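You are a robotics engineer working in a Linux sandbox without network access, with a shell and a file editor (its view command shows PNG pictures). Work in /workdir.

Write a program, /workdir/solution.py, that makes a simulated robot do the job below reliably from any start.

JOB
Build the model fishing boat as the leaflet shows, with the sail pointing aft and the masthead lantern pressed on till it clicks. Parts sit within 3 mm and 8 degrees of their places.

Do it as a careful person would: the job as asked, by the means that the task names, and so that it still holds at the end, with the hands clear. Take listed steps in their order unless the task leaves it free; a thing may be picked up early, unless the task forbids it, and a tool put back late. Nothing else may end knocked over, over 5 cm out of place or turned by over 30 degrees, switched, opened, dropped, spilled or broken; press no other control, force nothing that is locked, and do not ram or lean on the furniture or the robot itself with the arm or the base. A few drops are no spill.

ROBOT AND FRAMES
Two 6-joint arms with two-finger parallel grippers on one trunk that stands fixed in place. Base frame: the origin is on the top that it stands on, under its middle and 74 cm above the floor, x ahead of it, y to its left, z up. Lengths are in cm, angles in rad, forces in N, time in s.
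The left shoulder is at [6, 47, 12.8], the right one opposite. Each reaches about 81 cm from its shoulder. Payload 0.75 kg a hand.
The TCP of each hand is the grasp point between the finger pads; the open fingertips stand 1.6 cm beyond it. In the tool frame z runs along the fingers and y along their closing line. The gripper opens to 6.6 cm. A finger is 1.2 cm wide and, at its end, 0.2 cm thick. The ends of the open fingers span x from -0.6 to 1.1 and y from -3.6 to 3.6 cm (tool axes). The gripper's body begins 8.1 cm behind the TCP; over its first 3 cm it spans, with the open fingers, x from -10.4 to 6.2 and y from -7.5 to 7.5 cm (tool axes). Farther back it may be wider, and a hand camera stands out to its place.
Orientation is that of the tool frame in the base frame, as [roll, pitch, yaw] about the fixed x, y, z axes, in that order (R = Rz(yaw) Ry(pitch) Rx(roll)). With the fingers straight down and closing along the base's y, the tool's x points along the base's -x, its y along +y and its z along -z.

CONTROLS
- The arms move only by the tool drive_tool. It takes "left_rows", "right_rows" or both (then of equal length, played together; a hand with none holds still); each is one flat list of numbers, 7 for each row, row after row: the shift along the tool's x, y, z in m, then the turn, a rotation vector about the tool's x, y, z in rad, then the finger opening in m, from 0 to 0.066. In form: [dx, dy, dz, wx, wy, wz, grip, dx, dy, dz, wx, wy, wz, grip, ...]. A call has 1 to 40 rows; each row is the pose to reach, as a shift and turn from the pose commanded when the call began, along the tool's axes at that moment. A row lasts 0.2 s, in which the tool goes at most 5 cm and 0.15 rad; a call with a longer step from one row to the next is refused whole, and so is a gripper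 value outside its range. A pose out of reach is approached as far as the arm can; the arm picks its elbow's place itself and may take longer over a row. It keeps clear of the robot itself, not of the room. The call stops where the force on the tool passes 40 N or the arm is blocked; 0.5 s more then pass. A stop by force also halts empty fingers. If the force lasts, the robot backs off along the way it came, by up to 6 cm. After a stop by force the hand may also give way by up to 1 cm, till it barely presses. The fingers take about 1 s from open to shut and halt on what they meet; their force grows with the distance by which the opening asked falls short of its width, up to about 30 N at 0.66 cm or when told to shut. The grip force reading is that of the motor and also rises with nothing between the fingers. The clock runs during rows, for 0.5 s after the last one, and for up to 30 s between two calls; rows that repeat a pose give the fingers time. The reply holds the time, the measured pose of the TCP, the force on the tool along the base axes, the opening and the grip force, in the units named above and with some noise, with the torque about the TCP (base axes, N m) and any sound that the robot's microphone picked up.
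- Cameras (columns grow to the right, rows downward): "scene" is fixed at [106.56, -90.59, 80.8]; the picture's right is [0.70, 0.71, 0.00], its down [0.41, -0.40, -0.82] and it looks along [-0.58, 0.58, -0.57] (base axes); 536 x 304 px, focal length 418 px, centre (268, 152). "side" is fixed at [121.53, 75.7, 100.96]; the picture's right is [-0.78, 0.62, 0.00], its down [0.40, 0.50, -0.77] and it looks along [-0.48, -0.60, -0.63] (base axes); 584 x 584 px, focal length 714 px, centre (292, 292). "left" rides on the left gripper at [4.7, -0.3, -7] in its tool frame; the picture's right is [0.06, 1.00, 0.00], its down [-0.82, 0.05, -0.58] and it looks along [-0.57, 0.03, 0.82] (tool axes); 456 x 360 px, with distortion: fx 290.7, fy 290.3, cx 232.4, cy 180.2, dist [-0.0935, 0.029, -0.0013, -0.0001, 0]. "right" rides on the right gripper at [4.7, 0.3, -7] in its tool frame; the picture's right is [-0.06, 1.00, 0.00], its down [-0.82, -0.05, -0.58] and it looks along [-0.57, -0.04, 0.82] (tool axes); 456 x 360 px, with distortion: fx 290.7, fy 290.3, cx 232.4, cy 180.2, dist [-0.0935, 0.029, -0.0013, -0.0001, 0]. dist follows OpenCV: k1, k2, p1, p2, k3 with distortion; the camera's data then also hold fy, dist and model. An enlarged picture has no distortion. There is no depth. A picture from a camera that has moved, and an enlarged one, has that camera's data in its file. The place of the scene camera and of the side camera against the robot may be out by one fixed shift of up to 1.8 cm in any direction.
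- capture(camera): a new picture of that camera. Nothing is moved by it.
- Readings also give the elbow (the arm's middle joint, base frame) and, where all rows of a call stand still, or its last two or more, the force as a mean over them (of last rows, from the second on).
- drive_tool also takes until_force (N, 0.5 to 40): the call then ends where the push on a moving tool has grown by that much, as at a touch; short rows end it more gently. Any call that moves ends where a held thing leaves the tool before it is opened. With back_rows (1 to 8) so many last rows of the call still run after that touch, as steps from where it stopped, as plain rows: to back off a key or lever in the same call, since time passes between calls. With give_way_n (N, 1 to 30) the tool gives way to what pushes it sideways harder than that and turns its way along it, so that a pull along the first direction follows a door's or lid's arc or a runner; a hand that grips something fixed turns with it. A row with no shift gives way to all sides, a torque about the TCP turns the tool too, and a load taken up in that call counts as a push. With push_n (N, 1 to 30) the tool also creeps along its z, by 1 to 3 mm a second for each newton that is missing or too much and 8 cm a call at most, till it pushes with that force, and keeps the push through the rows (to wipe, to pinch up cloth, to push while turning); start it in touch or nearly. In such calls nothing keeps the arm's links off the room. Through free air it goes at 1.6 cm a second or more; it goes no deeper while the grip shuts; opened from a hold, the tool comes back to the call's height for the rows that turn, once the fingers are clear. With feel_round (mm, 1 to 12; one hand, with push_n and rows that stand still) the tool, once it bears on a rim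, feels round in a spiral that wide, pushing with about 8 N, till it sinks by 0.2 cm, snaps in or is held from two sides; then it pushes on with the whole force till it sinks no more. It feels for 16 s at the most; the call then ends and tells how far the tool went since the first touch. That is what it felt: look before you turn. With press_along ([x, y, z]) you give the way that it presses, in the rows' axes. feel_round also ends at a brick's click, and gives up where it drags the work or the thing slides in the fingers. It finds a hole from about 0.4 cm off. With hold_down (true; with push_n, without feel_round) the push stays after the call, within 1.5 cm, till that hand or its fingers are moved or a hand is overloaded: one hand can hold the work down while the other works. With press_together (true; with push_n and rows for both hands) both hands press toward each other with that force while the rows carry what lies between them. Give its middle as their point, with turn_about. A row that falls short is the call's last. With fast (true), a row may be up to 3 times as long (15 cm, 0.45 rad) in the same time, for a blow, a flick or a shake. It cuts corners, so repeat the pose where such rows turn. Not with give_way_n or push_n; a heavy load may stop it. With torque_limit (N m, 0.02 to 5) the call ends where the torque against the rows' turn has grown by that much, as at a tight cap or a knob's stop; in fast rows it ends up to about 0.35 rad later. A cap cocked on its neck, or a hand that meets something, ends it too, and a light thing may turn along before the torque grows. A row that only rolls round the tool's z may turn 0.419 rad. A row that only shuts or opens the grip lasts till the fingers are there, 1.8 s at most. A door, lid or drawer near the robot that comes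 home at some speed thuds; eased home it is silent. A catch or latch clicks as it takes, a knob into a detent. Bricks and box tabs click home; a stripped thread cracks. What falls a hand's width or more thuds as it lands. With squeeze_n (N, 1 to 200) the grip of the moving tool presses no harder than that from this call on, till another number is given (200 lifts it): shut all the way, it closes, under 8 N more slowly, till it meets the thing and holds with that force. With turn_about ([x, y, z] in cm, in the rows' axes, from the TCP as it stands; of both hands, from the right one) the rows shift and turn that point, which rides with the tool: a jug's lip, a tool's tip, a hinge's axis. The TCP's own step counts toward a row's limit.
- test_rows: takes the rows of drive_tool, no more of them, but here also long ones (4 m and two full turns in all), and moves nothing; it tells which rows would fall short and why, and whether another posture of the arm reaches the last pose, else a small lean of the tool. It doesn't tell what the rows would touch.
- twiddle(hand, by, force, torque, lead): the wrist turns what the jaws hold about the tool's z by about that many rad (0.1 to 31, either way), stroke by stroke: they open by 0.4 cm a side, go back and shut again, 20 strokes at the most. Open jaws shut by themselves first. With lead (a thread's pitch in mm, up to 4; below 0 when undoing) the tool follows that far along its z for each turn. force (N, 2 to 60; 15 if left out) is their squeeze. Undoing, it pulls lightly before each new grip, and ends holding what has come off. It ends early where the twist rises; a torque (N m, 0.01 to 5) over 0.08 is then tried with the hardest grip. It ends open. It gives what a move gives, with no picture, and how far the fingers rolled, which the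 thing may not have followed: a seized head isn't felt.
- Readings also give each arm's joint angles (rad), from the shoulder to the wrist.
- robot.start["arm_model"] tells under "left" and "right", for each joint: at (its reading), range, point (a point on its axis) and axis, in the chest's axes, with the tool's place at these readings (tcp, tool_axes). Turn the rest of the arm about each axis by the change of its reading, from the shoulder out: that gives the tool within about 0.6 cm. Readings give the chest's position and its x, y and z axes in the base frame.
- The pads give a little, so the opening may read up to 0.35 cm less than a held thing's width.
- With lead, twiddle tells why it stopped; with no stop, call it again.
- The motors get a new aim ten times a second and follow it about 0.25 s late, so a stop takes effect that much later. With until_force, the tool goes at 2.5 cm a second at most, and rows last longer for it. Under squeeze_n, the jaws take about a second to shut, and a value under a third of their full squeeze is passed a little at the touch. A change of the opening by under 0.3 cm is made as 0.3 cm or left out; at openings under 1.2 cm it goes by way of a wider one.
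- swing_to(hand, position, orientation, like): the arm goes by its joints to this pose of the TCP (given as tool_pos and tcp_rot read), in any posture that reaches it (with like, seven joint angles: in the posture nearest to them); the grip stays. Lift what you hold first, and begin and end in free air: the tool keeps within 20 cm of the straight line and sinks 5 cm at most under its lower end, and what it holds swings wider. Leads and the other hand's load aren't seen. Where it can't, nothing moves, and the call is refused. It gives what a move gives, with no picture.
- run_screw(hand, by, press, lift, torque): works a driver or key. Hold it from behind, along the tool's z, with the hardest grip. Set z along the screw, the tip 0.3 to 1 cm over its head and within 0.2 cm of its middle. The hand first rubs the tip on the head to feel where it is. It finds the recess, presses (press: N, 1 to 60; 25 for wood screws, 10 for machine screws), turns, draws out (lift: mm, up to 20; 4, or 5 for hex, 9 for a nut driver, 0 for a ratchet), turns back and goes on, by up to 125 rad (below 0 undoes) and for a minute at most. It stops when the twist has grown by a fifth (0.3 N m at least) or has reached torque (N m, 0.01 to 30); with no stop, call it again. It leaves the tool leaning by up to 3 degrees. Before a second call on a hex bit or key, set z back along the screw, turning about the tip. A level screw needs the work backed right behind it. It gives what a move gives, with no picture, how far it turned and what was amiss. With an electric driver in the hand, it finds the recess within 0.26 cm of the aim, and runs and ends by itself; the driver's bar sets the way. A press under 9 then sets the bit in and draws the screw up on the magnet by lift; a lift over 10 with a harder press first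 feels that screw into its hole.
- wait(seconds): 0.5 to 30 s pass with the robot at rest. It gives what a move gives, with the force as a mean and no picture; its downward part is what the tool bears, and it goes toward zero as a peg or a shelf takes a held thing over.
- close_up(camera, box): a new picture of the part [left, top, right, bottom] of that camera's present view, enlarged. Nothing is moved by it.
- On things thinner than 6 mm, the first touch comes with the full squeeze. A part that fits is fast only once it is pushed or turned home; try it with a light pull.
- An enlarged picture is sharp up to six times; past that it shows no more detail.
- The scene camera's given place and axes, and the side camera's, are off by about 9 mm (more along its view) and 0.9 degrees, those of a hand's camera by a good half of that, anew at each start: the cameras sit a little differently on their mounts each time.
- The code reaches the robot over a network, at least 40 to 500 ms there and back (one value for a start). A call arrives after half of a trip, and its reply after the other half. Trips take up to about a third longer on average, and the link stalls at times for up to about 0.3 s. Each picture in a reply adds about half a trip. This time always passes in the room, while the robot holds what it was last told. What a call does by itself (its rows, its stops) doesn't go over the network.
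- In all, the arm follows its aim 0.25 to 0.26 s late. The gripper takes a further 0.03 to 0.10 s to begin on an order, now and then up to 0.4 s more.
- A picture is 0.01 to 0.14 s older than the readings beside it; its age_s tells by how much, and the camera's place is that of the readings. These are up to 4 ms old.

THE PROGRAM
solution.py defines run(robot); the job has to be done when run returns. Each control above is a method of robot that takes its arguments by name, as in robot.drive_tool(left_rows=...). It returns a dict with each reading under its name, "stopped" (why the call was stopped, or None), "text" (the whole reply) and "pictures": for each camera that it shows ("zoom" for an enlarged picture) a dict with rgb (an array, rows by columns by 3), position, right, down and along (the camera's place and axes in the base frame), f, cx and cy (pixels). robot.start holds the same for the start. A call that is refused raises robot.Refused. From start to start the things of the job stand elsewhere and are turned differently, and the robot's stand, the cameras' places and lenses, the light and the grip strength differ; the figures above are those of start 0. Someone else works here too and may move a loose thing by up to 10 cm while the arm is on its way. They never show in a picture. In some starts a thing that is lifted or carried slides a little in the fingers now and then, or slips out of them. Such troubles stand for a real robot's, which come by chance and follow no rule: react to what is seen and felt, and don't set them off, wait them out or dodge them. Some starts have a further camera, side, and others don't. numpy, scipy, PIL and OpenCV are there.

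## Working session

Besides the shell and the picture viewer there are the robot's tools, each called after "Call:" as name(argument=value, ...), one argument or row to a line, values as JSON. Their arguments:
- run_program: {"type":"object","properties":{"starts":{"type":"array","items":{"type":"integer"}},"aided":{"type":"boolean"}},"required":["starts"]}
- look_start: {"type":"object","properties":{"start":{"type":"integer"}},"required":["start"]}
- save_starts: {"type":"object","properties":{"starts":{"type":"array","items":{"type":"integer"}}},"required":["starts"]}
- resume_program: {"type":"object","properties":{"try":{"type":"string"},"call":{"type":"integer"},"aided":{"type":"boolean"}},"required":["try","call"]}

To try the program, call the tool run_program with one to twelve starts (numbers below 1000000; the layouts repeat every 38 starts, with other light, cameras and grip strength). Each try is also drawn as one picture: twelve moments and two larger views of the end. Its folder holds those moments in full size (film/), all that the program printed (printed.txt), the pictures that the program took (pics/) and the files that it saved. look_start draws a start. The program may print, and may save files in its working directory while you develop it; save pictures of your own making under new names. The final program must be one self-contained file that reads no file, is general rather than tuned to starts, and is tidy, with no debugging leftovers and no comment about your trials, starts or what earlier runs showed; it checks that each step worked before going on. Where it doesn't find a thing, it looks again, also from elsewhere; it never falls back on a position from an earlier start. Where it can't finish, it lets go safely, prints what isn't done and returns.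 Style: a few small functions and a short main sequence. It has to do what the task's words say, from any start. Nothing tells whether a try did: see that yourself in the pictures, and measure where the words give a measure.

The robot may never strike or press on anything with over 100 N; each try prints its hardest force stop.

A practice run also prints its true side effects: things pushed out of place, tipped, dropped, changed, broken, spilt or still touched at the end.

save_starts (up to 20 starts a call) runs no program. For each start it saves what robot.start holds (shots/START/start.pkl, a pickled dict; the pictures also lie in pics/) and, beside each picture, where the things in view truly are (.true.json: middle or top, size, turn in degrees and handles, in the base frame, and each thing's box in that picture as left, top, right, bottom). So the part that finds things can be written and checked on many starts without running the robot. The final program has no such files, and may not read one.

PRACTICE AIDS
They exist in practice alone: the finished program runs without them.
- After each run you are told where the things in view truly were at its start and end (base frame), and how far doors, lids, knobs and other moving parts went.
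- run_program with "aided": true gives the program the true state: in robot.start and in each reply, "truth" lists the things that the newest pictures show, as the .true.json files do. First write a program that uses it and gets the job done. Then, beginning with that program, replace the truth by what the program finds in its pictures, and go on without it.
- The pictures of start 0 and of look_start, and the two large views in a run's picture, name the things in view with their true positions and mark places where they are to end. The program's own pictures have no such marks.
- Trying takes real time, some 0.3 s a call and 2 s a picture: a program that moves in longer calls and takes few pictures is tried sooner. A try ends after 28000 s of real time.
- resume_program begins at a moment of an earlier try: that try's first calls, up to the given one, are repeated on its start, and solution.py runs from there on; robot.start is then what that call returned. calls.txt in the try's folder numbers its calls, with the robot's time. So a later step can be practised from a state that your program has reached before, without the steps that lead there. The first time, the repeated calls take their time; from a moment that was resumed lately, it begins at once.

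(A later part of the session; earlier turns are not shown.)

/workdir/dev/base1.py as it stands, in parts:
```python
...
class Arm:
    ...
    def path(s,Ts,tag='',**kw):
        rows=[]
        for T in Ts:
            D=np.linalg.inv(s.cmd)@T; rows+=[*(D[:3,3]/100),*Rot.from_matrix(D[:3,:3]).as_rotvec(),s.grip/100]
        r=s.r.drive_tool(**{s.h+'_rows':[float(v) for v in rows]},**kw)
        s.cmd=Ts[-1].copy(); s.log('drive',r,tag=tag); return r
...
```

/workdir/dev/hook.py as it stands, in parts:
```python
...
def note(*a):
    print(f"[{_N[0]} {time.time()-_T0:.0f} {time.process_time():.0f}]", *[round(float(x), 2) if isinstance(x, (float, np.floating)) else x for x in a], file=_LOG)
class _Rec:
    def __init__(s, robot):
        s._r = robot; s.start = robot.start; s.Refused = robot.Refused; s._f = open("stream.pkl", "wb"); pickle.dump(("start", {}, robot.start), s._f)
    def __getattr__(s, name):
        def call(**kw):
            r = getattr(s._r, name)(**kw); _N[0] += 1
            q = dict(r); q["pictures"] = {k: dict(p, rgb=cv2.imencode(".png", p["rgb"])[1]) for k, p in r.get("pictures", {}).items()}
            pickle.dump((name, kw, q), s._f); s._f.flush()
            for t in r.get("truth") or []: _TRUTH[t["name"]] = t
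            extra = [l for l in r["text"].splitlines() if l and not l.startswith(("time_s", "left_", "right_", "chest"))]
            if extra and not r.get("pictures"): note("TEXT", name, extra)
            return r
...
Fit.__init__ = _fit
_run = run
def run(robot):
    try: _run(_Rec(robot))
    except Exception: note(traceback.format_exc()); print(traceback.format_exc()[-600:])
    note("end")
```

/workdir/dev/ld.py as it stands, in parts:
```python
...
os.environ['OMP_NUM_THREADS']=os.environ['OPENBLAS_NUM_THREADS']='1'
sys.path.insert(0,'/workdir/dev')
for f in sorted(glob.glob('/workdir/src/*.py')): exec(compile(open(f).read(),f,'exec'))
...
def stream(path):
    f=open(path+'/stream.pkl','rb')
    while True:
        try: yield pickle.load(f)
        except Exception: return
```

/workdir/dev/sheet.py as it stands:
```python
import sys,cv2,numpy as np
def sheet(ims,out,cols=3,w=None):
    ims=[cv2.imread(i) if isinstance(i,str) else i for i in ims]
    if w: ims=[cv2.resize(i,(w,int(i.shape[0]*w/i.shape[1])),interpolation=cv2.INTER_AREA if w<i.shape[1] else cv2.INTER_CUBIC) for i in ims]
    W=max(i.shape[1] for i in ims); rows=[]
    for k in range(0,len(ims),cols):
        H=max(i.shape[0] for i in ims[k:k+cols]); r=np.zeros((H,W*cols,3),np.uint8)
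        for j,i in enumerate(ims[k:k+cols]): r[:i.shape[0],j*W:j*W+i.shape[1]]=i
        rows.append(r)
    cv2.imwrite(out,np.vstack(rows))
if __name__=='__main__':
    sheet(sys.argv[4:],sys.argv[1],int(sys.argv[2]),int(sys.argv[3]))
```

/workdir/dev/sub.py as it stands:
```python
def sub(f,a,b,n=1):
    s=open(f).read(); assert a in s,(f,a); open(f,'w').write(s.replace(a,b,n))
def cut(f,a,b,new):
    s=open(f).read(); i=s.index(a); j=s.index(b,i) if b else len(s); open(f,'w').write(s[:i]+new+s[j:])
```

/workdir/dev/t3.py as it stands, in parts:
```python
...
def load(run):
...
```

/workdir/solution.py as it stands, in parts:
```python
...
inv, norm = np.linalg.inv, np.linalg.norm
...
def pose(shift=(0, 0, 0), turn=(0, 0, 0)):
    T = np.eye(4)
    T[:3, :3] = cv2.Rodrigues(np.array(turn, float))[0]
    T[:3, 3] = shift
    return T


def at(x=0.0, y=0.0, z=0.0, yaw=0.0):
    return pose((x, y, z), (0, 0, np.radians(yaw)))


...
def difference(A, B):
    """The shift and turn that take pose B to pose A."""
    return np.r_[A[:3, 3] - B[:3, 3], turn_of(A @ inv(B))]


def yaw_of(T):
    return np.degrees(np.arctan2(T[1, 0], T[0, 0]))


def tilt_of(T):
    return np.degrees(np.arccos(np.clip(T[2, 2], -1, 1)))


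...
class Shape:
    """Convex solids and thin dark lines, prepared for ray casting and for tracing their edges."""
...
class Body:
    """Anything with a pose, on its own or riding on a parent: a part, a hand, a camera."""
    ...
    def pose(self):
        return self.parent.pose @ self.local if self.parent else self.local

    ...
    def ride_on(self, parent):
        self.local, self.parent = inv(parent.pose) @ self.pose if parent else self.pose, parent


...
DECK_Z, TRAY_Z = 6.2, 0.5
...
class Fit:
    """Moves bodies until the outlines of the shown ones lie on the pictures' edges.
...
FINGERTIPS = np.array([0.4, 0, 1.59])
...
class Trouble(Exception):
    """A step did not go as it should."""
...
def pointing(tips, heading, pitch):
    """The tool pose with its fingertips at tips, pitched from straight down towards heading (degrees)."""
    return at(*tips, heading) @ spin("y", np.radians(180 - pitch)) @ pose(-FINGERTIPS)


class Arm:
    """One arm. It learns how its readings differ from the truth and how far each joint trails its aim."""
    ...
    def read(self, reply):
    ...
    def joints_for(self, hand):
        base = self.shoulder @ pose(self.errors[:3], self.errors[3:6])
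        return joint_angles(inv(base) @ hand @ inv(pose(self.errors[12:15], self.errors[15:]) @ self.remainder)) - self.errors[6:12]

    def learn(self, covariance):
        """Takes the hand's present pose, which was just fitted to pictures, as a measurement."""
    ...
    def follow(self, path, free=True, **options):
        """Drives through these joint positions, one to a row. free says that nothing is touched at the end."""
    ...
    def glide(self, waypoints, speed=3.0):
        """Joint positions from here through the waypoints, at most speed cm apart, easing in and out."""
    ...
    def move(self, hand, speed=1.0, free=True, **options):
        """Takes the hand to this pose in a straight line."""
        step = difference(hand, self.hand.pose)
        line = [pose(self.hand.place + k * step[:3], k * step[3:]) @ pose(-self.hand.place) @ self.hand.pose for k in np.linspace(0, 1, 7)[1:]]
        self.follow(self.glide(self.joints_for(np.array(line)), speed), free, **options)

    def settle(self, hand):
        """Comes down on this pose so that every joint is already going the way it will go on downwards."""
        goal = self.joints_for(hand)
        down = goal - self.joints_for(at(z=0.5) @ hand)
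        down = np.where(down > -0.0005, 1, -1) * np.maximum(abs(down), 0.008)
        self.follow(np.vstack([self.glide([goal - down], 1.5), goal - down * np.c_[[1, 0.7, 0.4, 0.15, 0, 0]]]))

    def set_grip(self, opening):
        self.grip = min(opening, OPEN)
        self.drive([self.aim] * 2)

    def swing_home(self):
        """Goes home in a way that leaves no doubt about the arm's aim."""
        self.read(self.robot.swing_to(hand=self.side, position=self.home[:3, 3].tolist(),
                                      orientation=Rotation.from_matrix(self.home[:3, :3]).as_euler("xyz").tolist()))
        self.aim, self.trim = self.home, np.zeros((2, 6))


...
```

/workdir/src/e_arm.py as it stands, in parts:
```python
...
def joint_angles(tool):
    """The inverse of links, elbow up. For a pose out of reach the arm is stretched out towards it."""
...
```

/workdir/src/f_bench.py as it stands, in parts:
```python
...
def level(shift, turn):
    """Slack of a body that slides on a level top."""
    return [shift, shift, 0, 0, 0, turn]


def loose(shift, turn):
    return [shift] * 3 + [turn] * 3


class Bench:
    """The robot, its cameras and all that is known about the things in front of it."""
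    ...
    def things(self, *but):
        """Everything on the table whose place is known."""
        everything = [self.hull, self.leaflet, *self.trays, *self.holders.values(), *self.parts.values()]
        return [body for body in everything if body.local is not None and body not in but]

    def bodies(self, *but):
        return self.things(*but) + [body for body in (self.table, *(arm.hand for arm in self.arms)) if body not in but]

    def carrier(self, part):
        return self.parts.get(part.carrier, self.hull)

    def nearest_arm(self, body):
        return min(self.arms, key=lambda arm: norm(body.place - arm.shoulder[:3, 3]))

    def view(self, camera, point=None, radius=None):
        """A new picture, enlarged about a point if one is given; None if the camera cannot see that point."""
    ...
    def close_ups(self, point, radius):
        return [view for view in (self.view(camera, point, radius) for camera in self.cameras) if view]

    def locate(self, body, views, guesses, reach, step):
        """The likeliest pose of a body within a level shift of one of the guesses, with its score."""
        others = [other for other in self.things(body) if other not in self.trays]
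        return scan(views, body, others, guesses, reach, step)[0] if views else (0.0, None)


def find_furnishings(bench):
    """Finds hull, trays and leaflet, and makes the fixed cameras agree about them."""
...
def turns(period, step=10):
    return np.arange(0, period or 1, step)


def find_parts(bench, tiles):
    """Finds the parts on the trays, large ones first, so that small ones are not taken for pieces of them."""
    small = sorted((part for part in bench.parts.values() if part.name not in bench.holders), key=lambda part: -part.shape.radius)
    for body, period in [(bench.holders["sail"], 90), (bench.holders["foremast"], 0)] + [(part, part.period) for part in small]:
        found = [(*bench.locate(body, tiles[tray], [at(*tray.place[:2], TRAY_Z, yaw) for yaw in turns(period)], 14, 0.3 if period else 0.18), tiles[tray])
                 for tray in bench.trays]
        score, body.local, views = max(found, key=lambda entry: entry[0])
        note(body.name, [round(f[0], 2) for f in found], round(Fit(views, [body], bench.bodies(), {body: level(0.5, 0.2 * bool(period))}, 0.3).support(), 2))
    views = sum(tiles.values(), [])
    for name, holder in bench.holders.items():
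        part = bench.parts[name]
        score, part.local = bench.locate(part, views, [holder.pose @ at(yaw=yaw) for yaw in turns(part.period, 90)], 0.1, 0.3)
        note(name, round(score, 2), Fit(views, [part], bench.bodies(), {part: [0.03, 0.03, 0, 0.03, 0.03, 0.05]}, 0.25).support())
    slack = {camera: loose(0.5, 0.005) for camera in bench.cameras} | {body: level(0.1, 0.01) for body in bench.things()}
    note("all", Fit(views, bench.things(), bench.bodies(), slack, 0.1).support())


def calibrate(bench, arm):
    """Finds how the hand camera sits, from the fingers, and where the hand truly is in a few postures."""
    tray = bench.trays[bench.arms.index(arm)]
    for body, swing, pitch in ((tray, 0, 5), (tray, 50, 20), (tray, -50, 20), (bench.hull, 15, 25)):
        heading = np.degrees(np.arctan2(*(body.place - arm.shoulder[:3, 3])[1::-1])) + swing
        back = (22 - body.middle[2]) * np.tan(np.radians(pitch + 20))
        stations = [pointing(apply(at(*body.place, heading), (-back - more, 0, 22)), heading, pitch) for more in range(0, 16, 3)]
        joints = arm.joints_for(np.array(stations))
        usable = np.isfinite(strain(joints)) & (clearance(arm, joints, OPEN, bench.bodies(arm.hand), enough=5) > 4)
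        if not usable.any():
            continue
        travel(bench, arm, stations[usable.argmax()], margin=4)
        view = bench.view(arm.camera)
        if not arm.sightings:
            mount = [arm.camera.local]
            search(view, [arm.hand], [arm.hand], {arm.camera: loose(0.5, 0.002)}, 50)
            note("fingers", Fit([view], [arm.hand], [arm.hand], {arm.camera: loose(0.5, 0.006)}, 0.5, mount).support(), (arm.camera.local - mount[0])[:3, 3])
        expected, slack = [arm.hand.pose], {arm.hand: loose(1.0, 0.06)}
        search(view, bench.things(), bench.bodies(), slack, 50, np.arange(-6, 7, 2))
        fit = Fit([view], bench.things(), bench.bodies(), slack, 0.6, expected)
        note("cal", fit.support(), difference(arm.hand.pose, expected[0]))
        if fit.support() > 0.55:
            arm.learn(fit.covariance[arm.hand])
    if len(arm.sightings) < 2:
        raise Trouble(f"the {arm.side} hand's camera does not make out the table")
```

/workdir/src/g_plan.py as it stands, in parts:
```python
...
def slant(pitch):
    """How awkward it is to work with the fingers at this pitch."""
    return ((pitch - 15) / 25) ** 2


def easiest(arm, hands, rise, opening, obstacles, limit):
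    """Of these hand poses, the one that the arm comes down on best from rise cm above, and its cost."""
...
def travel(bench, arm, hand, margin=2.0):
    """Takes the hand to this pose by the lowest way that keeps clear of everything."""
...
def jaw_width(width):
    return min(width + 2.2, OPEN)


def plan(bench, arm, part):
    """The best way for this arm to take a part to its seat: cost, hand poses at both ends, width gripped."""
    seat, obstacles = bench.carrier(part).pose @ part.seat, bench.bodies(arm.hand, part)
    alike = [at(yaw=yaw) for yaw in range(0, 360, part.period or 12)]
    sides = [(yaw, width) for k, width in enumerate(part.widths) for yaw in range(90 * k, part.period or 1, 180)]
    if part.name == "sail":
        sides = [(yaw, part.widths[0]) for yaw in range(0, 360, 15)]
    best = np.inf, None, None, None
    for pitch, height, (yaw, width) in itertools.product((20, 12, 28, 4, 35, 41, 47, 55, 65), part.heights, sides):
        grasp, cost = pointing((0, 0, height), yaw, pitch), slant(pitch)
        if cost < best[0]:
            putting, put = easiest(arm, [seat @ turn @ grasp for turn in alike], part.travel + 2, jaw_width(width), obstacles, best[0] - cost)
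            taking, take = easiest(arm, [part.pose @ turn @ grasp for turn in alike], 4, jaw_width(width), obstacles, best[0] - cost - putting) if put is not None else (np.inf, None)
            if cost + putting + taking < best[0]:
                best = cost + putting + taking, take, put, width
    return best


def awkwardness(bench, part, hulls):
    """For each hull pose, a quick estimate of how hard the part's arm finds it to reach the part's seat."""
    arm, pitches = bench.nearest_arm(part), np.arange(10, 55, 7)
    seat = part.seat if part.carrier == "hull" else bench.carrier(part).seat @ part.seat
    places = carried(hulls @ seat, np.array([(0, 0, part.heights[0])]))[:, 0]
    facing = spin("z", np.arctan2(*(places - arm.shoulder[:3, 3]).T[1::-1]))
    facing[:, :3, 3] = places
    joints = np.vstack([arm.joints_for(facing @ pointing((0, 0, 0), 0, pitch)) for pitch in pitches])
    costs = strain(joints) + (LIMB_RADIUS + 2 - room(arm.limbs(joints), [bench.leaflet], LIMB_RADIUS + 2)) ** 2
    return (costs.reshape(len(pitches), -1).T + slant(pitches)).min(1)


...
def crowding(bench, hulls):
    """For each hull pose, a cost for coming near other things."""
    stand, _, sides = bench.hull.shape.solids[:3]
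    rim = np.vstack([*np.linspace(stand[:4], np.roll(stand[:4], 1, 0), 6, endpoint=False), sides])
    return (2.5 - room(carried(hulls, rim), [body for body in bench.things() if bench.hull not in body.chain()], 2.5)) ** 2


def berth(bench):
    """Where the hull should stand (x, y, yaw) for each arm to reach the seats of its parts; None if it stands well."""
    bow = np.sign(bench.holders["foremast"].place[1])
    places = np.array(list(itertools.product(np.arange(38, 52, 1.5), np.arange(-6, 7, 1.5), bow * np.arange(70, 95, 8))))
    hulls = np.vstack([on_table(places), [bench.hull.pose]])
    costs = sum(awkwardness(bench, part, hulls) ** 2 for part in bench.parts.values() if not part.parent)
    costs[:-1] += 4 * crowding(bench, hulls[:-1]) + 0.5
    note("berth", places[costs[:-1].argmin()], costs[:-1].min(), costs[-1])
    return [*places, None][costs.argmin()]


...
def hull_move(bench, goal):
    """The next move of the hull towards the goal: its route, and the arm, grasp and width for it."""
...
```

```bash
cd /workdir && python - <<'E'
import sys; sys.path.insert(0,'dev')
from sub import *
sub('src/g_plan.py','''    costs[:-1] += 4 * crowding(bench, hulls[:-1]) + 0.5
''','''    costs += np.r_[4 * crowding(bench, hulls[:-1]) + 0.7, 0 if 63 < bow * yaw_of(bench.hull.pose) < 105 else np.inf]
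''')
cut('src/f_bench.py','def find_parts','def calibrate','''def find_on_trays(bench, tiles, body, period):
    found = [(*bench.locate(body, tiles[tray], [at(*tray.place[:2], TRAY_Z, yaw) for yaw in turns(period)], 14, 0.3 if period else 0.18), tiles[tray])
             for tray in bench.trays]
    score, body.local, views = max(found, key=lambda entry: entry[0])
    support = Fit(views, [body], bench.bodies(body) + [body], {body: level(0.5, 0.2 * bool(period))}, 0.3).support()
    note(body.name, [round(f[0], 2) for f in found], support)
    return views


def find_parts(bench, tiles):
    """Finds the parts on the trays, large ones first, so that small ones are not taken for pieces of them."""
    for part in sorted(bench.parts.values(), key=lambda part: -part.shape.radius):
        holder = bench.holders.get(part.name)
        if holder:
            both = Body(part.name, Shape(part.shape.recipe + holder.shape.recipe))
            views = find_on_trays(bench, tiles, both, part.period)
            part.local = holder.local = both.local
            Fit(views, [part, holder], bench.bodies(), {part: [0.03, 0.03, 0, 0.03, 0.03, 0.03], holder: level(0.1, 0.05)}, 0.25)
        else:
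            find_on_trays(bench, tiles, part, part.period)
    slack = {camera: loose(0.5, 0.005) for camera in bench.cameras} | {body: level(0.1, 0.01) for body in bench.things()}
    note("all", Fit(sum(tiles.values(), []), bench.things(), bench.bodies(), slack, 0.1).support())


''')
cut('src/g_plan.py','def plan(','def awkwardness','''def plan(bench, arm, part):
    """The best way for this arm to take a part to its seat: cost, hand poses at both ends, width gripped."""
    seat, obstacles = bench.seat(part), bench.bodies(arm.hand, part)
    alike = [at(yaw=yaw) for yaw in range(0, 360, part.period or 12)]
    sides = [(yaw, width) for k, width in enumerate(part.widths) for yaw in range(90 * k, part.period or 1, 180)]
    if part.name == "sail":
        sides = [(yaw, part.widths[0]) for yaw in range(0, 360, 15)]
    best = np.inf, None, None, None
    for pitch, height, (yaw, width) in itertools.product((20, 12, 28, 4, 35, 41, 47, 55, 65), part.heights, sides):
        grasp, cost = pointing((0, 0, height), yaw, pitch), slant(pitch)
        if cost < best[0]:
            putting, put = easiest(arm, [seat @ turn @ grasp for turn in alike], part.travel + 2, jaw_width(width), obstacles, best[0] - cost)
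            taking, take = easiest(arm, [part.pose @ turn @ grasp for turn in alike], 4, jaw_width(width), obstacles, best[0] - cost - putting) if put is not None else (np.inf, None)
            if cost + putting + taking < best[0]:
                best = cost + putting + taking, take, put, width
    return best


''')
sub('src/f_bench.py',"    def nearest_arm",'''    def seat(self, part):
        return self.carrier(part).pose @ part.seat

    def nearest_arm''')
E
cat > src/h_work.py <<'E'


# ---------------------------------------------------------------- handling

def look(bench, arm, thing, slack, spread=0.25, fixed=True):
    """Measures the hand, a thing and its neighbours in new pictures. Returns the share of its outline that is seen."""
    views = [bench.view(arm.camera)] + (bench.close_ups(thing.middle, thing.shape.radius + 2) if fixed else [])
    near = [body for body in bench.things() if norm(body.middle - thing.middle) < body.shape.radius + 10 and body is not bench.leaflet]
    slacks = {body: [0.02, 0.02, 0.005] + [0.02 if body.name in bench.holders else 0.002] * 2 + [0.005] for body in near}
    slacks |= {view.camera: loose(0.02, 0) for view in views[1:]} | {bench.hull: level(0.05, 0.005), arm.hand: loose(0.2, 0.005)}
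    before = arm.hand.pose, thing.local
    fit = Fit(views, bench.things(bench.leaflet) + [arm.hand], bench.bodies(), slacks | {thing: slack}, spread)
    note("  look", thing.name, fit.support(thing), fit.support(bench.hull), fit.support(), "hand", difference(arm.hand.pose, before[0]) * UNITS, "thing", difference(thing.local, before[1]) * UNITS)
    if fit.support() > 0.5:
        arm.learn(fit.covariance[arm.hand])
    return fit.support(thing)


UNITS = np.array([1, 1, 1, 57.3, 57.3, 57.3])


def take_hold(bench, arm, thing, grasp, width):
    """Brings the fingers to a grasp on a resting thing, by sight, and shuts them."""
    resting = [0.2, 0.2, 0.01] + [0.02 if thing.name in bench.holders else 0.002] * 2 + [0.03]
    arm.grip = jaw_width(width)
    travel(bench, arm, at(z=3) @ thing.pose @ grasp)
    if look(bench, arm, thing, resting, 0.4) < 0.45:
        raise Trouble(f"the {thing.name} is not where it was")
    for height in (0.5, 0, 0, 0):
        arm.settle(at(z=height) @ thing.pose @ grasp)
        if look(bench, arm, thing, resting, fixed=False) < 0.4:
            raise Trouble(f"the {thing.name} is not where it was")
        gap = inv(thing.pose @ grasp @ pose(FINGERTIPS)) @ arm.hand.pose @ pose(FINGERTIPS)
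        note(" take", height, difference(arm.hand.pose, at(z=height) @ thing.pose @ grasp) * UNITS)
        if norm(gap[:3, 3]) < 0.12:
            break
    arm.set_grip(0)
    note(" grip", arm.opening, width, arm.reply[arm.side + "_grasp_force"])
    if not -0.45 < arm.opening - width < 0.2:
        raise Trouble(f"the fingers did not get the {thing.name}")
    look(bench, arm, thing, [0.1, 0.1, 0.02, 0.03, 0.03, 0.05], fixed=False)
    thing.ride_on(arm.hand)
    arm.load = thing


def let_go(arm, rise, carrier=None):
    """Relaxes the arm, opens the fingers and lifts them clear."""
    arm.follow([arm.joints] * 2, push=0)
    arm.load.ride_on(carrier)
    arm.load = None
    arm.set_grip(jaw_width(arm.opening))
    arm.move(at(z=rise) @ arm.hand.pose, 1.5)


def berth_hull(bench):
    """Shifts and turns the hull until both arms reach the seats of their parts."""
    hull = bench.hull
    for _ in range(5):
        goal = berth(bench)
        if goal is None:
            return
        route, arm, grasp, width = hull_move(bench, goal)
        note("hull", arm.side, width, 180 - tilt_of(grasp), route[-1][:2, 3], yaw_of(route[-1]))
        take_hold(bench, arm, hull, grasp, width)
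        arm.move(at(z=0.6) @ arm.hand.pose, push=-4)
        note(arm.hand.place - (route[0] @ grasp)[:3, 3], arm.opening)
        arm.follow(arm.glide(arm.joints_for(at(z=0.6) @ route @ grasp), 1.2), push=-4)
        note(arm.hand.place - (route[-1] @ grasp)[:3, 3], arm.opening)
        arm.move(route[-1] @ grasp, 0.3, push=0)
        note(arm.hand.place - (route[-1] @ grasp)[:3, 3], arm.opening)
        let_go(arm, 4)
        hull.local = at(*hull.place[:2], 0, yaw_of(hull.pose))
        look(bench, arm, hull, level(1, 0.05), 0.8)
        travel(bench, arm, arm.home)


def offset(bench, part):
    """How far the part is from its seat: sideways (with its turn), upwards, and its lean in degrees."""
    gap = inv(bench.seat(part)) @ part.pose
    note("  offset", difference(gap, np.eye(4)) * UNITS)
    return norm(gap[:2, 3]) + 0.02 * abs(yaw_of(gap)) * bool(part.period), gap[2, 3], tilt_of(gap)


def over_seat(bench, part, height):
    """The hand pose that holds the part this high over its seat."""
    return bench.seat(part) @ at(z=height) @ inv(part.local)


def watch(bench, arm, shift=0.05, turn=0.015):
    """Looks at the held part and returns its offset from its seat."""
    if look(bench, arm, arm.load, loose(shift, turn), max(0.2, 2 * shift)) < 0.4:
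        raise Trouble(f"the {arm.load.name} has slipped")
    return offset(bench, arm.load)


def pick(bench, part):
    arm = bench.nearest_arm(part)
    cost, take, put, width = plan(bench, arm, part)
    if take is None:
        raise Trouble(f"the {part.name} is out of reach")
    note("PICK", part.name, arm.side, cost, 180 - tilt_of(put), width)
    grasp = inv(bench.seat(part)) @ put
    part.local = take @ inv(grasp)
    for other in bench.arms:
        if other is not arm and norm(other.hand.place - other.home[:3, 3]) > 8:
            travel(bench, other, other.home)
    take_hold(bench, arm, part, grasp, width)
    arm.move(at(z=3.5) @ arm.hand.pose, 1.0)
    return arm


def place(bench, arm, part):
    travel(bench, arm, over_seat(bench, part, part.travel + 1.8))
    watch(bench, arm, 0.15, 0.04)
    for attempt in range(4):
        for height in (0.6, 0.25, 0.25, 0.25, 0.25):
            arm.settle(over_seat(bench, part, part.travel + height))
            aside, above, lean = watch(bench, arm)
            if aside < 0.05 and above < part.travel + 0.45:
                break
        note(" enter")
        arm.move(over_seat(bench, part, part.travel - 0.6), 0.3, push=1)
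        aside, above, lean = watch(bench, arm)
        if above < part.travel - 0.3:
            break
        arm.move(over_seat(bench, part, part.travel + 1.2), push=0)
    else:
        raise Trouble(f"the {part.name} does not go on")
    for push in (2, 5, 8):
        note(" down", push)
        arm.move(over_seat(bench, part, 0), 0.6, push)
        aside, above, lean = watch(bench, arm)
        if above < 0.1:
            break
    if part.name == "masthead lantern":
        for push in (10, 15, 20, 25, 30):
            arm.follow([arm.joints] * 4, push)
            note("press", push, arm.reply[arm.side + "_contact_force"])
            heard = "click" in arm.reply["text"]
            watch(bench, arm)
            if heard:
                break
    let_go(arm, 3, bench.carrier(part))
    look(bench, arm, part, loose(0.1, 0.03))
    note("DONE", part.name, offset(bench, part))


def run(robot):
    bench = Bench(robot)
    if not restore(bench):
        for arm in bench.arms:
            arm.swing_home()
        find_parts(bench, find_furnishings(bench))
        for arm in bench.arms:
            calibrate(bench, arm)
            travel(bench, arm, arm.home)
    checkpoint(bench, "calibrated")
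    if not bench.parts["cabin"].parent:
        berth_hull(bench)
    for part in bench.parts.values():
        if not part.parent:
            checkpoint(bench, part.name)
            place(bench, pick(bench, part), part)
    for arm in bench.arms:
        travel(bench, arm, arm.home)
E
python - <<'E'
import sys; sys.path.insert(0,'/workdir/dev')
from sub import *
sub('/workdir/dev/hook.py','("time_s", "left_", "right_", "chest")','("time_s", "left_", "right_", "chest", "left joints allow", "right joints allow")')
sub('/workdir/dev/hook.py','s._r = robot; s.start = robot.start;','s._r = robot; s.start = robot.start if robot.start["time_s"] < 1 else _resume()["start"];')
sub('/workdir/dev/hook.py','_run = run\n','''def _all(b): return [b.hull, b.leaflet, *b.trays, *b.holders.values(), *b.parts.values(), *b.cameras, *(x for a in b.arms for x in (a.hand, a.camera)), None]
_KEYS = "errors sightings remainder rising trim push grip aim reply".split()
def _resume(): return pickle.load(open("/workdir/tmp/resume.pkl", "rb"))
def checkpoint(b, name):
    A = _all(b); note("CHECKPOINT", name)
    if os.path.exists("/workdir/tmp/stop") or name == globals().get("_UNTIL"): raise KeyboardInterrupt
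    pickle.dump(dict(start=b.robot.start, n=_N[0], bodies=[(x.local, A.index(x.parent)) for x in A[:-1]], arms=[{k: getattr(a, k) for k in _KEYS} for a in b.arms]), open(f"state_{_N[0]}.pkl", "wb"))
def restore(b):
    if b.robot._r.start["time_s"] < 1: return False
    S = _resume(); A = _all(b); _N[0] = S["n"]
    for a, d in zip(b.arms, S["arms"]): a.__dict__.update(d); a.read(a.reply)
    for x, (local, k) in zip(A, S["bodies"]): x.local, x.parent = local, A[k]
    return True
_run = run
''')
sub('/workdir/dev/hook.py','    except Exception: note','    except KeyboardInterrupt: pass\n    except Exception: note')
sub('/workdir/dev/hook.py','            r = getattr(s._r, name)','            if os.path.exists("/workdir/tmp/abort") or os.path.exists("abort"): raise KeyboardInterrupt\n            r = getattr(s._r, name)')
E
sed -i 's/start\["time_s"\] < 1/start.get("time_s", 9) < 1/g' dev/hook.py
cat > mk.sh <<'E'
#!/bin/bash
cd /workdir; cat src/*.py dev/hook.py > solution.py; [ -n "$1" ] && echo "_UNTIL = '$1'" >> solution.py; python -c "import ast;ast.parse(open('solution.py').read())"
E
chmod +x mk.sh; ./mk.sh roof; head -20 runs/008_start0/calls.txt
```

```text
1 1.6 s swing_to
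2 3.7 s swing_to
3 3.9 s capture
4 4.2 s capture
5 10.0 s close_up
6 10.3 s close_up
7 10.7 s close_up
8 11.0 s close_up
9 11.4 s close_up
10 11.7 s close_up
11 31.2 s drive_tool
12 31.4 s capture
13 37.1 s drive_tool
14 37.3 s capture
15 46.8 s drive_tool
16 47.0 s capture
17 54.0 s drive_tool
18 54.2 s capture
19 65.6 s drive_tool
20 66.8 s drive_tool
```

Call:
run_program(
  starts=[12,11],
  aided=true,
)

```text
start 12: the program ran to its end; ended at 316 s after 165 calls; force stops 0; side effects: none; picture: runs/009_start12/film.png
truly, at the start (base frame, cm): model boat hull middle [49.0, -5.0, 6.2], turned 90.0 degrees; cabin block middle [47.9, -39.8, 1.7], turned 99.0 degrees; wheelhouse block middle [46.5, -30.9, 1.9], turned 99.0 degrees; wheelhouse roof middle [56.2, -38.5, 1.7], turned 99.0 degrees; boat funnel middle [54.4, -29.6, 3.1], turned 99.0 degrees; red side lantern middle [64.5, -39.2, 1.4], turned 99.0 degrees; green side lantern middle [63.6, -33.8, 1.4], turned 99.0 degrees; model lifebuoy middle [62.7, -27.8, 1.0], turned 99.0 degrees; foremast middle [45.1, 24.0, 6.5], turned 90.0 degrees; mizzen sail middle [45.1, 32.6, 6.0], turned 90.0 degrees; hatch cover middle [53.6, 24.6, 1.4], turned 90.0 degrees; model capstan middle [53.6, 34.1, 1.8], turned 90.0 degrees; lookout barrel middle [62.1, 24.6, 1.2], turned 90.0 degrees; masthead lantern middle [62.1, 34.1, 1.6], turned 90.0 degrees; boat leaflet middle [18.2, -0.4, 13.3], turned 95.0 degrees; teal parts tray middle [55.1, -34.6, 0.6], turned 99.0 degrees
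truly, at the end (base frame, cm): model boat hull middle [39.7, 3.2, 6.2], turned 71.0 degrees; cabin block middle [38.2, -1.0, 7.4], turned 71.0 degrees; wheelhouse block middle [38.2, -1.0, 10.0], turned 71.0 degrees; wheelhouse roof middle [56.2, -38.5, 1.7], turned 99.0 degrees; boat funnel middle [54.4, -29.6, 3.1], turned 99.0 degrees; red side lantern middle [64.5, -39.2, 1.4], turned 99.0 degrees; green side lantern middle [63.6, -33.8, 1.4], turned 99.0 degrees; model lifebuoy middle [62.7, -27.8, 1.0], turned 99.0 degrees; foremast middle [45.1, 24.0, 6.5], turned 90.0 degrees; mizzen sail middle [45.1, 32.6, 6.0], turned 90.0 degrees; hatch cover middle [53.6, 24.6, 1.4], turned 90.0 degrees; model capstan middle [53.6, 34.1, 1.8], turned 90.0 degrees; lookout barrel middle [62.1, 24.6, 1.2], turned 90.0 degrees; masthead lantern middle [62.1, 34.1, 1.6], turned 90.0 degrees; boat leaflet middle [18.2, -0.4, 13.3], turned 95.0 degrees; teal parts tray middle [53.6, 29.1, 1.2], turned 90.0 degrees

start 11: the program ran to its end; ended at 388 s after 168 calls; force stops 0; side effects: none; picture: runs/009_start11/film.png
truly, at the start (base frame, cm): model boat hull middle [50.9, -12.1, 6.2], turned 177.0 degrees; cabin block middle [45.1, -36.5, 1.7], turned 94.0 degrees; wheelhouse block middle [44.6, -27.6, 1.9], turned 94.0 degrees; wheelhouse roof middle [53.6, -36.0, 1.7], turned 94.0 degrees; boat funnel middle [52.5, -27.0, 3.1], turned 94.0 degrees; red side lantern middle [61.7, -37.5, 1.4], turned 94.0 degrees; green side lantern middle [61.4, -32.0, 1.4], turned 94.0 degrees; model lifebuoy middle [61.0, -26.0, 1.0], turned 94.0 degrees; foremast middle [46.9, 22.7, 6.5], turned 92.0 degrees; mizzen sail middle [46.5, 31.2,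 6.0], turned 92.0 degrees; hatch cover middle [55.4, 23.5, 1.4], turned 92.0 degrees; model capstan middle [55.0, 33.0, 1.8], turned 92.0 degrees; lookout barrel middle [63.9, 23.9, 1.2], turned 92.0 degrees; masthead lantern middle [63.5, 33.4, 1.6], turned 92.0 degrees; boat leaflet middle [19.6, -12.8, 13.3], turned 85.0 degrees; teal parts tray middle [52.9, -32.0, 0.6], turned 94.0 degrees
truly, at the end (base frame, cm): model boat hull middle [37.7, 2.7, 6.2], turned 87.0 degrees; cabin block middle [37.5, -1.8, 7.4], turned 86.0 degrees; wheelhouse block middle [37.4, -1.8, 10.0], turned 87.0 degrees; wheelhouse roof middle [53.6, -36.0, 1.7], turned 94.0 degrees; boat funnel middle [52.5, -27.0, 3.1], turned 94.0 degrees; red side lantern middle [61.7, -37.5, 1.4], turned 94.0 degrees; green side lantern middle [61.4, -32.0, 1.4], turned 94.0 degrees; model lifebuoy middle [61.0, -26.0, 1.0], turned 94.0 degrees; foremast middle [46.9, 22.7, 6.5], turned 92.0 degrees; mizzen sail middle [46.5, 31.2, 6.0], turned 92.0 degrees; hatch cover middle [55.4, 23.5, 1.4], turned 92.0 degrees; model capstan middle [55.0, 33.0, 1.8], turned 92.0 degrees; lookout barrel middle [63.9, 23.9, 1.2], turned 92.0 degrees; masthead lantern middle [63.5, 33.4, 1.6], turned 92.0 degrees; boat leaflet middle [19.6, -12.8, 13.3], turned 85.0 degrees; teal parts tray middle [52.9, -32.0, 0.6], turned 94.0 degrees
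```

```bash
cd /workdir
cut -c1-190 runs/009_start12/notes.txt | sed 's/  */ /g'
```

```text
[4 11 5] tray 0.55
[4 12 6] tray 0.63
[4 13 7] leaflet 0.66
[10 23 10] agree 0.76
[10 29 14] sail [0.46, 0.63] 0.67
[10 29 15] foremast [0.5, 0.69] 0.78
[10 36 21] roof [0.58, 0.13] 0.8
[10 38 23] cabin [0.72, 0.39] 0.82
[10 41 26] wheelhouse [0.61, 0.35] 0.79
[10 44 29] hatch cover [0.3, 0.56] 0.74
[10 44 29] funnel [0.65, 0.2] 0.82
[10 44 29] capstan [0.23, 0.59] 0.66
[10 45 30] lifebuoy [0.45, 0.16] 0.82
[10 45 30] barrel [0.28, 0.7] 0.72
[10 46 31] masthead lantern [0.25, 0.51] 0.69
[10 47 31] red lantern [0.54, 0.12] 0.78
[10 47 31] green lantern [0.57, 0.07] 0.71
[10 50 34] all 0.79
[12 70 34] fingers 0.82 [-0.17 0.18 -0.16]
[12 71 35] cal 0.76 [ 0.6 -1.57 -0.08 0.03 -0.02 0.01]
[14 77 35] cal 0.73 [ 0.3 0.19 0.11 -0. 0. 0. ]
[16 85 36] cal 0.77 [ 0.01 0.02 0.07 -0. 0.01 0. ]
[18 92 37] cal 0.77 [-0.06 -0.12 0.18 0. 0.01 -0. ]
[21 101 37] fingers 0.83 [-0.01 0.48 -0.21]
[21 101 38] cal 0.77 [-0.21 -1.59 -0.1 -0.03 0.03 0.03]
[23 107 38] cal 0.76 [ 0.39 -0.25 -0.03 0.01 0. 0. ]
[25 115 39] cal 0.75 [-0.11 -0.07 0.01 0. -0. 0. ]
[27 123 40] cal 0.8 [-0.02 0.03 0.1 0. -0. 0. ]
[28 129 40] CHECKPOINT calibrated
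[28 129 40] berth [39.5 1.5 70. ] 0.99 inf
[28 130 40] hull left 3.45 42.0 [39.5 1.5] 70.0
[33 142 41] look hull 0.82 0.82 0.78 hand [ 0.02 0.05 0.09 -0.07 0.12 0.07] thing [ 0.01 0. 0. -0.03 -0.1 0.04]
[35 146 42] look hull 0.82 0.82 0.82 hand [ 0.02 0.02 -0.01 -0. -0.16 0.01] thing [0.01 0.03 0. 0.03 0.01 0.16]
[35 146 42] take 0.5 [-0.16 -0.23 0.12 -0.48 -0.22 -0.37]
[37 148 42] look hull 0.8 0.8 0.81 hand [-0.04 -0. 0.01 -0.07 0.03 0.06] thing [-0.03 0. -0. -0.02 0.02 0.1 ]
[37 148 42] take 0 [-0.02 0.11 0.01 0.14 0.19 0.16]
[38 150 42] grip 3.46 3.45 32.5
[39 151 42] look hull 0.81 0.81 0.81 hand [-0.01 -0.04 -0.03 -0.01 0.01 -0. ] thing [ 0. 0.01 0. -0.08 -0.1 -0.15]
[40 154 42] [-0.22 0.1 -0.11] 3.46
[42 176 43] [0.2 0.04 0.08] 3.45
[43 179 43] [0.18 0.06 0.08] 3.46
[49 186 44] look hull 0.8 0.8 0.78 hand [ 0.01 -0.05 0.02 0.21 0.14 -0.03] thing [ 0.09 0.08 0. 0. -0. 1.07]
[51 196 45] berth [39.5 1.5 70. ] 0.99 0.25
[51 196 45] CHECKPOINT cabin
[51 197 45] PICK cabin right 1.43 12.0 5.0
[55 205 46] look cabin 0.82 0.71 0.78 hand [-0. -0.04 -0.01 -0.09 -0.05 0.07] thing [ 0.01 -0.01 0. -0.02 0.02 0.07]
[57 209 46] look cabin 0.83 0.7 0.76 hand [-0. 0.02 0.04 -0.01 0.09 0. ] thing [ 0. 0.02 -0. 0.05 0.01 0.08]
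[57 209 46] take 0.5 [ 0.07 0.04 0.02 -0.12 -0.33 -0.07]
[59 212 47] look cabin 0.83 0.69 0.76 hand [ 0.01 0.03 -0.01 -0.04 0.01 0.02] thing [ 0. 0.01 -0. 0.04 0.01 0.02]
[59 212 47] take 0 [-0.06 0.1 -0.02 -0.02 0.22 0.02]
[61 214 47] look cabin 0.83 0.72 0.76 hand [-0. -0.03 -0.02 -0.06 0.06 0.09] thing [ 0. 0. -0. 0.03 0.01 -0.01]
[61 215 47] take 0 [ 0.03 -0.06 0.08 -0.05 -0.13 0.09]
[62 218 47] grip 4.89 5.0 33.2
[63 219 47] look cabin 0.84 0.71 0.77 hand [ 0.01 0. -0.01 0.01 0.13 -0.08] thing [ 0.05 0.02 -0. 0.08 0.17 0.15]
[69 240 48] look cabin 0.77 0.81 0.79 hand [-0.16 -0.06 0.05 -0.14 0.03 -0.09] thing [ 0. -0.01 -0.01 0.76 0.3 0.03]
[69 240 48] offset [-0.27 0.12 7.99 -0.68 0.64 -0.38]
[73 248 50] look cabin 0.78 0.82 0.8 hand [-0. 0.01 0.03 0.06 0.01 0.03] thing [-0. 0. 0. -0.19 -0.21 0.01]
[73 248 50] offset [ 0.06 0.03 6.74 0.2 -0.49 -0.24]
[77 255 51] look cabin 0.77 0.82 0.79 hand [ 0.02 0.02 -0.03 -0.13 -0. -0.06] thing [-0. -0. -0. 0.06 -0.01 0.05]
[77 255 51] offset [0.01 0.13 6.26 0.04 0.07 0.09]
[81 262 52] look cabin 0.76 0.82 0.79 hand [-0. -0.01 0.02 0.09 -0.01 0.02] thing [ 0. 0. 0. -0.01 0.02 -0.04]
[81 262 52] offset [0.03 0.08 6.36 0.05 0.23 0.22]
[85 269 53] look cabin 0.78 0.82 0.8 hand [ 0.01 0.02 0. -0. 0.12 0. ] thing [-0. -0. -0. 0.09 0.04 -0.01]
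[85 269 53] offset [-0.1 -0.14 6.43 -0.26 -0.08 -0.04]
[89 275 54] look cabin 0.78 0.82 0.8 hand [-0.01 -0.01 0.01 0.06 -0.01 0.03] thing [-0. 0. 0. -0.2 -0.13 -0.02]
[89 275 54] offset [ 0. -0.08 6.24 0.45 0.24 -0.06]
[89 275 54] enter
[93 282 55] look cabin 0.79 0.82 0.8 hand [-0. 0.02 -0.02 -0.12 -0.05 0.01] thing [ 0. -0. 0. 0.08 0.06 -0.04]
[93 282 55] offset [ 0.01 0.02 6.07 -0.51 -0.93 0.25]
[98 292 56] look cabin 0.78 0.82 0.8 hand [ 0. -0.02 0.01 0.04 -0.03 -0.07] thing [ 0. 0. -0.01 0.08 0.09 0.13]
[98 292 57] offset [ 0.1 0.18 6.75 -0.17 -0.49 0. ]
[102 300 58] look cabin 0.78 0.82 0.79 hand [-0.02 -0.01 0.01 -0.01 0.08 0.03] thing [ 0. -0.01 0. -0.04 -0.09 -0.05]
[102 300 58] offset [-0.03 -0.13 6.42 0.03 0.03 0. ]
[106 307 59] look cabin 0.78 0.82 0.8 hand [ 0.02 0.02 -0.01 -0. -0.05 0.05] thing [-0. 0. -0. 0.02 -0.1 0.08]
[106 307 59] offset [ 0.03 0.05 6.25 -0.12 0.14 -0.05]
[110 313 60] look cabin 0.78 0.82 0.8 hand [0.02 0.01 0.02 0.06 0.02 0.01] thing [-0. 0. 0. -0.03 -0.06 0.02]
[110 313 60] offset [-0.03 -0.03 6.37 0.22 -0.38 -0.01]
[110 313 60] enter
[114 320 61] look cabin 0.78 0.82 0.8 hand [-0.04 -0.01 -0.06 0. -0.02 -0.01] thing [-0. -0. 0. -0. 0.04 -0.05]
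[114 320 61] offset [-0.03 -0.01 5.2 -0.09 0.4 0.12]
[114 320 61] down 2
[118 330 62] look cabin 0.79 0.8 0.8 hand [ 0. 0.02 -0.03 -0.14 -0.01 0.02] thing [-0.01 0. 0. -0.11 -0.31 -0.04]
[118 330 62] offset [ 0.03 -0. 0.03 -0.19 -0.06 0.21]
[124 338 63] look cabin 0.79 0.81 0.8 hand [ 0.02 -0.03 0.03 0.09 -0.05 -0.06] thing [-0.01 -0.01 -0. -0.22 0.09 0.1 ]
[124 338 63] offset [ 0.04 -0.01 0.03 -0.41 0.03 0.32]
[124 338 63] DONE cabin (np.float64(0.042225774010005976), np.float64(0.025417070829707455), np.float64(0.41083503197493626))
[124 338 63] CHECKPOINT wheelhouse
[124 338 63] PICK wheelhouse right 0.78 12.0 4.0
[128 348 64] look wheelhouse 0.81 0.75 0.76 hand [-0. 0.02 0.03 -0.03 -0.03 0.06] thing [ 0.01 0.01 0.01 -0.03 -0.01 -0.1 ]
[130 351 64] look wheelhouse 0.83 0.72 0.75 hand [ 0.01 -0. -0.02 0.02 -0.06 -0.04] thing [ 0.01 0. 0. 0.01 -0. 0.08]
[130 351 64] take 0.5 [ 0.05 0.08 -0.07 0.16 0.1 0.11]
[132 355 64] look wheelhouse 0.83 0.73 0.77 hand [-0.02 -0.01 0. -0.04 0.08 0.02] thing [ 0. -0. -0. 0.01 -0. -0.08]
[132 355 65] take 0 [-0.07 0.01 0. -0.15 0.03 -0.12]
[133 357 65] grip 3.87 4.0 32.8
[134 358 65] look wheelhouse 0.82 0.72 0.77 hand [-0.02 0.01 0. 0.01 -0.07 -0.06] thing [-0.03 0.01 0. 0.08 -0.01 0.06]
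[139 375 66] look wheelhouse 0.77 0.8 0.78 hand [-0.01 -0.02 -0.02 0.07 0.01 -0. ] thing [ 0.09 -0.01 0.44 0.49 0.09 -0.15]
[139 375 66] offset [-0.12 -0.09 5.11 -0.6 0.19 0.26]
[143 382 67] look wheelhouse 0.77 0.81 0.78 hand [ 0.03 -0.01 0.03 -0.04 0.03 -0.02] thing [-0. 0.01 0. -0.02 -0.06 -0.04]
[143 382 67] offset [0.03 0.04 4.21 0.23 0.06 0. ]
[147 390 68] look wheelhouse 0.77 0.81 0.78 hand [-0.02 0. 0.01 0.02 -0.04 -0.05] thing [-0. -0. -0. -0.08 -0.14 -0.01]
[147 390 68] offset [-0.08 0.05 3.98 -0.01 -0.29 0.17]
[151 397 69] look wheelhouse 0.76 0.81 0.78 hand [-0.01 -0. -0.02 -0.06 0.04 0.07] thing [ 0. 0. -0. 0. -0.01 -0.04]
[151 397 69] offset [ 0.03 -0.01 3.93 0.12 0.18 -0.07]
[151 397 69] enter
[155 405 70] look wheelhouse 0.78 0.81 0.79 hand [ 0.02 -0. 0.03 -0.02 -0.01 0. ] thing [-0. 0. 0.01 -0.05 -0.03 0.01]
[155 405 70] offset [ 0.01 -0. 2.92 0.04 -0.06 0.13]
[155 405 70] down 2
[159 414 72] look wheelhouse 0.78 0.82 0.8 hand [-0.03 0.01 -0.02 0.01 -0.01 0.04] thing [-0. -0. 0. 0.01 -0.08 0.07]
[159 414 72] offset [-0.03 0.03 0.09 -0.19 -0.55 -0.09]
[165 423 73] look wheelhouse 0.74 0.81 0.79 hand [ 0.02 -0.03 -0.01 0.03 0.04 -0.07] thing [ 0. -0.02 -0.05 0.09 0.92 -0.05]
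[165 423 73] offset [-0.01 -0. 0.03 -0.22 0.08 0.17]
[165 423 73] DONE wheelhouse (np.float64(0.011586243747116797), np.float64(0.03242387860846918), np.float64(0.2352592623028433))
[165 423 73] CHECKPOINT roof
[165 423 73] end
```

```bash
cd /workdir && cat > dev/t15.py <<'E'
from ld import *
class R: pass
run=sys.argv[1]; lo,hi=int(sys.argv[2]),int(sys.argv[3]); side=sys.argv[4] if len(sys.argv)>4 else 'right'
S=list(stream(run)); r=R(); r.start=S[0][2]; a=Arm(r,side); C=2*np.pi/4096; np.set_printoptions(precision=2,floatmode='fixed',sign=' ')
q0=None
for n,(name,kw,rep) in enumerate(S):
    if name=='swing_to' and kw['hand']==side: a.aim=a.home
    if name=='drive_tool' and side+'_rows' in kw:
        row=np.array(kw[side+'_rows'][-7:]); a.aim=a.aim@pose(row[:3]*100,row[3:6]); a.read(rep)
        qa=joint_angles(inv(a.shoulder)@a.aim); q=a.joints
        if lo<=n<=hi:
            if q0 is None: q0=q
            print(n,len(kw[side+'_rows'])//7,rep['time_s'],(qa-q0)/C,(q-q0)/C,(qa-q)/C)
E
python dev/t15.py runs/009_start12 70 111; python - <<'E'
import sys; sys.path.insert(0,'/workdir/dev')
from ld import *
S=list(stream('/workdir/runs/009_start12'))
for n in range(70,112): 
    if S[n][0]=='drive_tool': print(n,S[n][2]['right_joint angles'],S[n][2]['right_tool_pos'],S[n][2]['right_tcp_rot'],S[n][2]['left_joint angles'])
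E
```

```text
70 11 201.6 [  3.23 -23.48  -2.67   2.18  -1.26  -3.75] [ 0.00  0.00  0.00  0.00  0.00  0.00] [  3.23 -23.48  -2.67   2.18  -1.26  -3.75]
74 11 206.1 [  4.07 -20.40  -0.49  -1.21  -1.77  -5.92] [ 1.60  1.73  6.14 -1.52 -2.93 -3.75] [  2.47 -22.13  -6.63   0.30   1.16  -2.16]
78 11 210.4 [  2.70 -20.37  -2.48  -1.30  -0.63  -6.22] [ 1.47  6.44 -4.41 -2.20  5.42 -4.25] [  1.23 -26.81   1.93   0.90  -6.05  -1.97]
82 10 214.2 [  1.71 -23.94   4.39  -1.31  -6.73  -5.06] [-0.41 -2.56 10.67 -4.56 -6.19 -4.02] [  2.12 -21.38  -6.27   3.25  -0.54  -1.04]
86 11 218.3 [  2.67 -20.02  -0.84   1.07  -3.62  -4.26] [-0.81  9.02 -6.28 -1.09  6.46 -2.17] [  3.48 -29.04   5.44   2.16 -10.08  -2.09]
90 13 222.6 [  5.15 -25.39  28.54  -8.22 -28.82  -4.14] [  1.78 -11.36  35.03  -4.64 -31.39  -5.40] [  3.37 -14.04  -6.49  -3.58   2.57   1.26]
94 9 226.2 [  4.28   1.24 -30.29  -5.98  23.42   3.24] [  3.02   5.56 -17.10  -6.98  18.95   0.16] [  1.27  -4.31 -13.18   1.00   4.47   3.09]
95 10 228.8 [  4.22 -26.38   0.61  -0.88  -4.01  -3.16] [ 2.92 -2.27  3.96 -2.33 -3.81 -2.01] [  1.30 -24.10  -3.36   1.45  -0.21  -1.15]
99 11 233.5 [  1.59 -21.92   0.67  -0.12  -2.51  -5.64] [-0.93  4.27 -1.36 -2.58  1.68 -4.63] [  2.52 -26.19   2.02   2.47  -4.18  -1.01]
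103 11 237.7 [  3.32 -22.98   4.17  -0.73  -5.48  -4.05] [ 2.26  5.50 -0.10 -5.16  1.18 -1.31] [  1.06 -28.47   4.27   4.43  -6.66  -2.75]
107 11 241.8 [  1.77 -24.54   4.95   1.51  -5.74  -6.12] [-0.63  0.02  7.84 -0.14 -4.55 -4.82] [  2.40 -24.56  -2.89   1.65  -1.18  -1.31]
111 9 245.6 [  3.59   1.78  18.30  -6.95 -17.60  -5.25] [  1.32   7.06  18.66  -5.76 -15.31  -4.82] [ 2.27 -5.28 -0.36 -1.19 -2.29 -0.43]
70 [0.941, 0.637, 0.0, 0.88, 0.042, 1.447, -0.3] [38.46, -1.18, 15.36] [-3.129, 0.183, -1.903] [-0.297, -0.391, 0.0, 1.845, 0.014, 1.504, -0.332]
74 [0.942, 0.642, 0.0, 0.885, 0.038, 1.445, -0.304] [38.34, -1.19, 14.91] [-3.128, 0.175, -1.895] [-0.297, -0.391, 0.0, 1.845, 0.014, 1.504, -0.332]
78 [0.942, 0.648, 0.0, 0.873, 0.038, 1.456, -0.305] [38.4, -1.16, 15.0] [-3.128, 0.171, -1.894] [-0.297, -0.391, 0.0, 1.845, 0.014, 1.504, -0.332]
82 [0.939, 0.635, 0.0, 0.892, 0.035, 1.44, -0.305] [38.53, -1.38, 15.06] [-3.122, 0.178, -1.897] [-0.297, -0.391, 0.0, 1.845, 0.014, 1.504, -0.332]
86 [0.937, 0.651, 0.0, 0.869, 0.042, 1.456, -0.304] [38.55, -1.23, 14.87] [-3.131, 0.169, -1.901] [-0.297, -0.391, 0.0, 1.845, 0.014, 1.504, -0.332]
90 [0.942, 0.621, 0.0, 0.93, 0.035, 1.401, -0.309] [38.4, -1.25, 14.7] [-3.117, 0.192, -1.892] [-0.297, -0.391, 0.0, 1.845, 0.014, 1.504, -0.332]
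94 [0.944, 0.646, 0.0, 0.852, 0.031, 1.477, -0.298] [38.37, -1.22, 15.65] [-3.122, 0.169, -1.897] [-0.297, -0.391, 0.0, 1.845, 0.014, 1.504, -0.332]
95 [0.944, 0.634, 0.0, 0.885, 0.037, 1.442, -0.302] [38.31, -1.08, 15.37] [-3.124, 0.185, -1.895] [-0.297, -0.391, 0.0, 1.845, 0.014, 1.504, -0.332]
99 [0.939, 0.644, 0.0, 0.878, 0.038, 1.45, -0.307] [38.59, -1.27, 15.05] [-3.126, 0.175, -1.897] [-0.297, -0.391, 0.0, 1.845, 0.014, 1.504, -0.332]
103 [0.942, 0.646, 0.0, 0.878, 0.033, 1.45, -0.302] [38.42, -1.17, 14.88] [-3.124, 0.171, -1.897] [-0.297, -0.391, 0.0, 1.845, 0.014, 1.504, -0.332]
107 [0.939, 0.637, 0.0, 0.89, 0.042, 1.44, -0.309] [38.46, -1.28, 14.98] [-3.129, 0.178, -1.897] [-0.297, -0.391, 0.0, 1.845, 0.014, 1.504, -0.332]
111 [0.941, 0.648, 0.0, 0.909, 0.033, 1.422, -0.307] [38.48, -1.26, 13.87] [-3.124, 0.165, -1.894] [-0.297, -0.391, 0.0, 1.845, 0.014, 1.504, -0.332]
```

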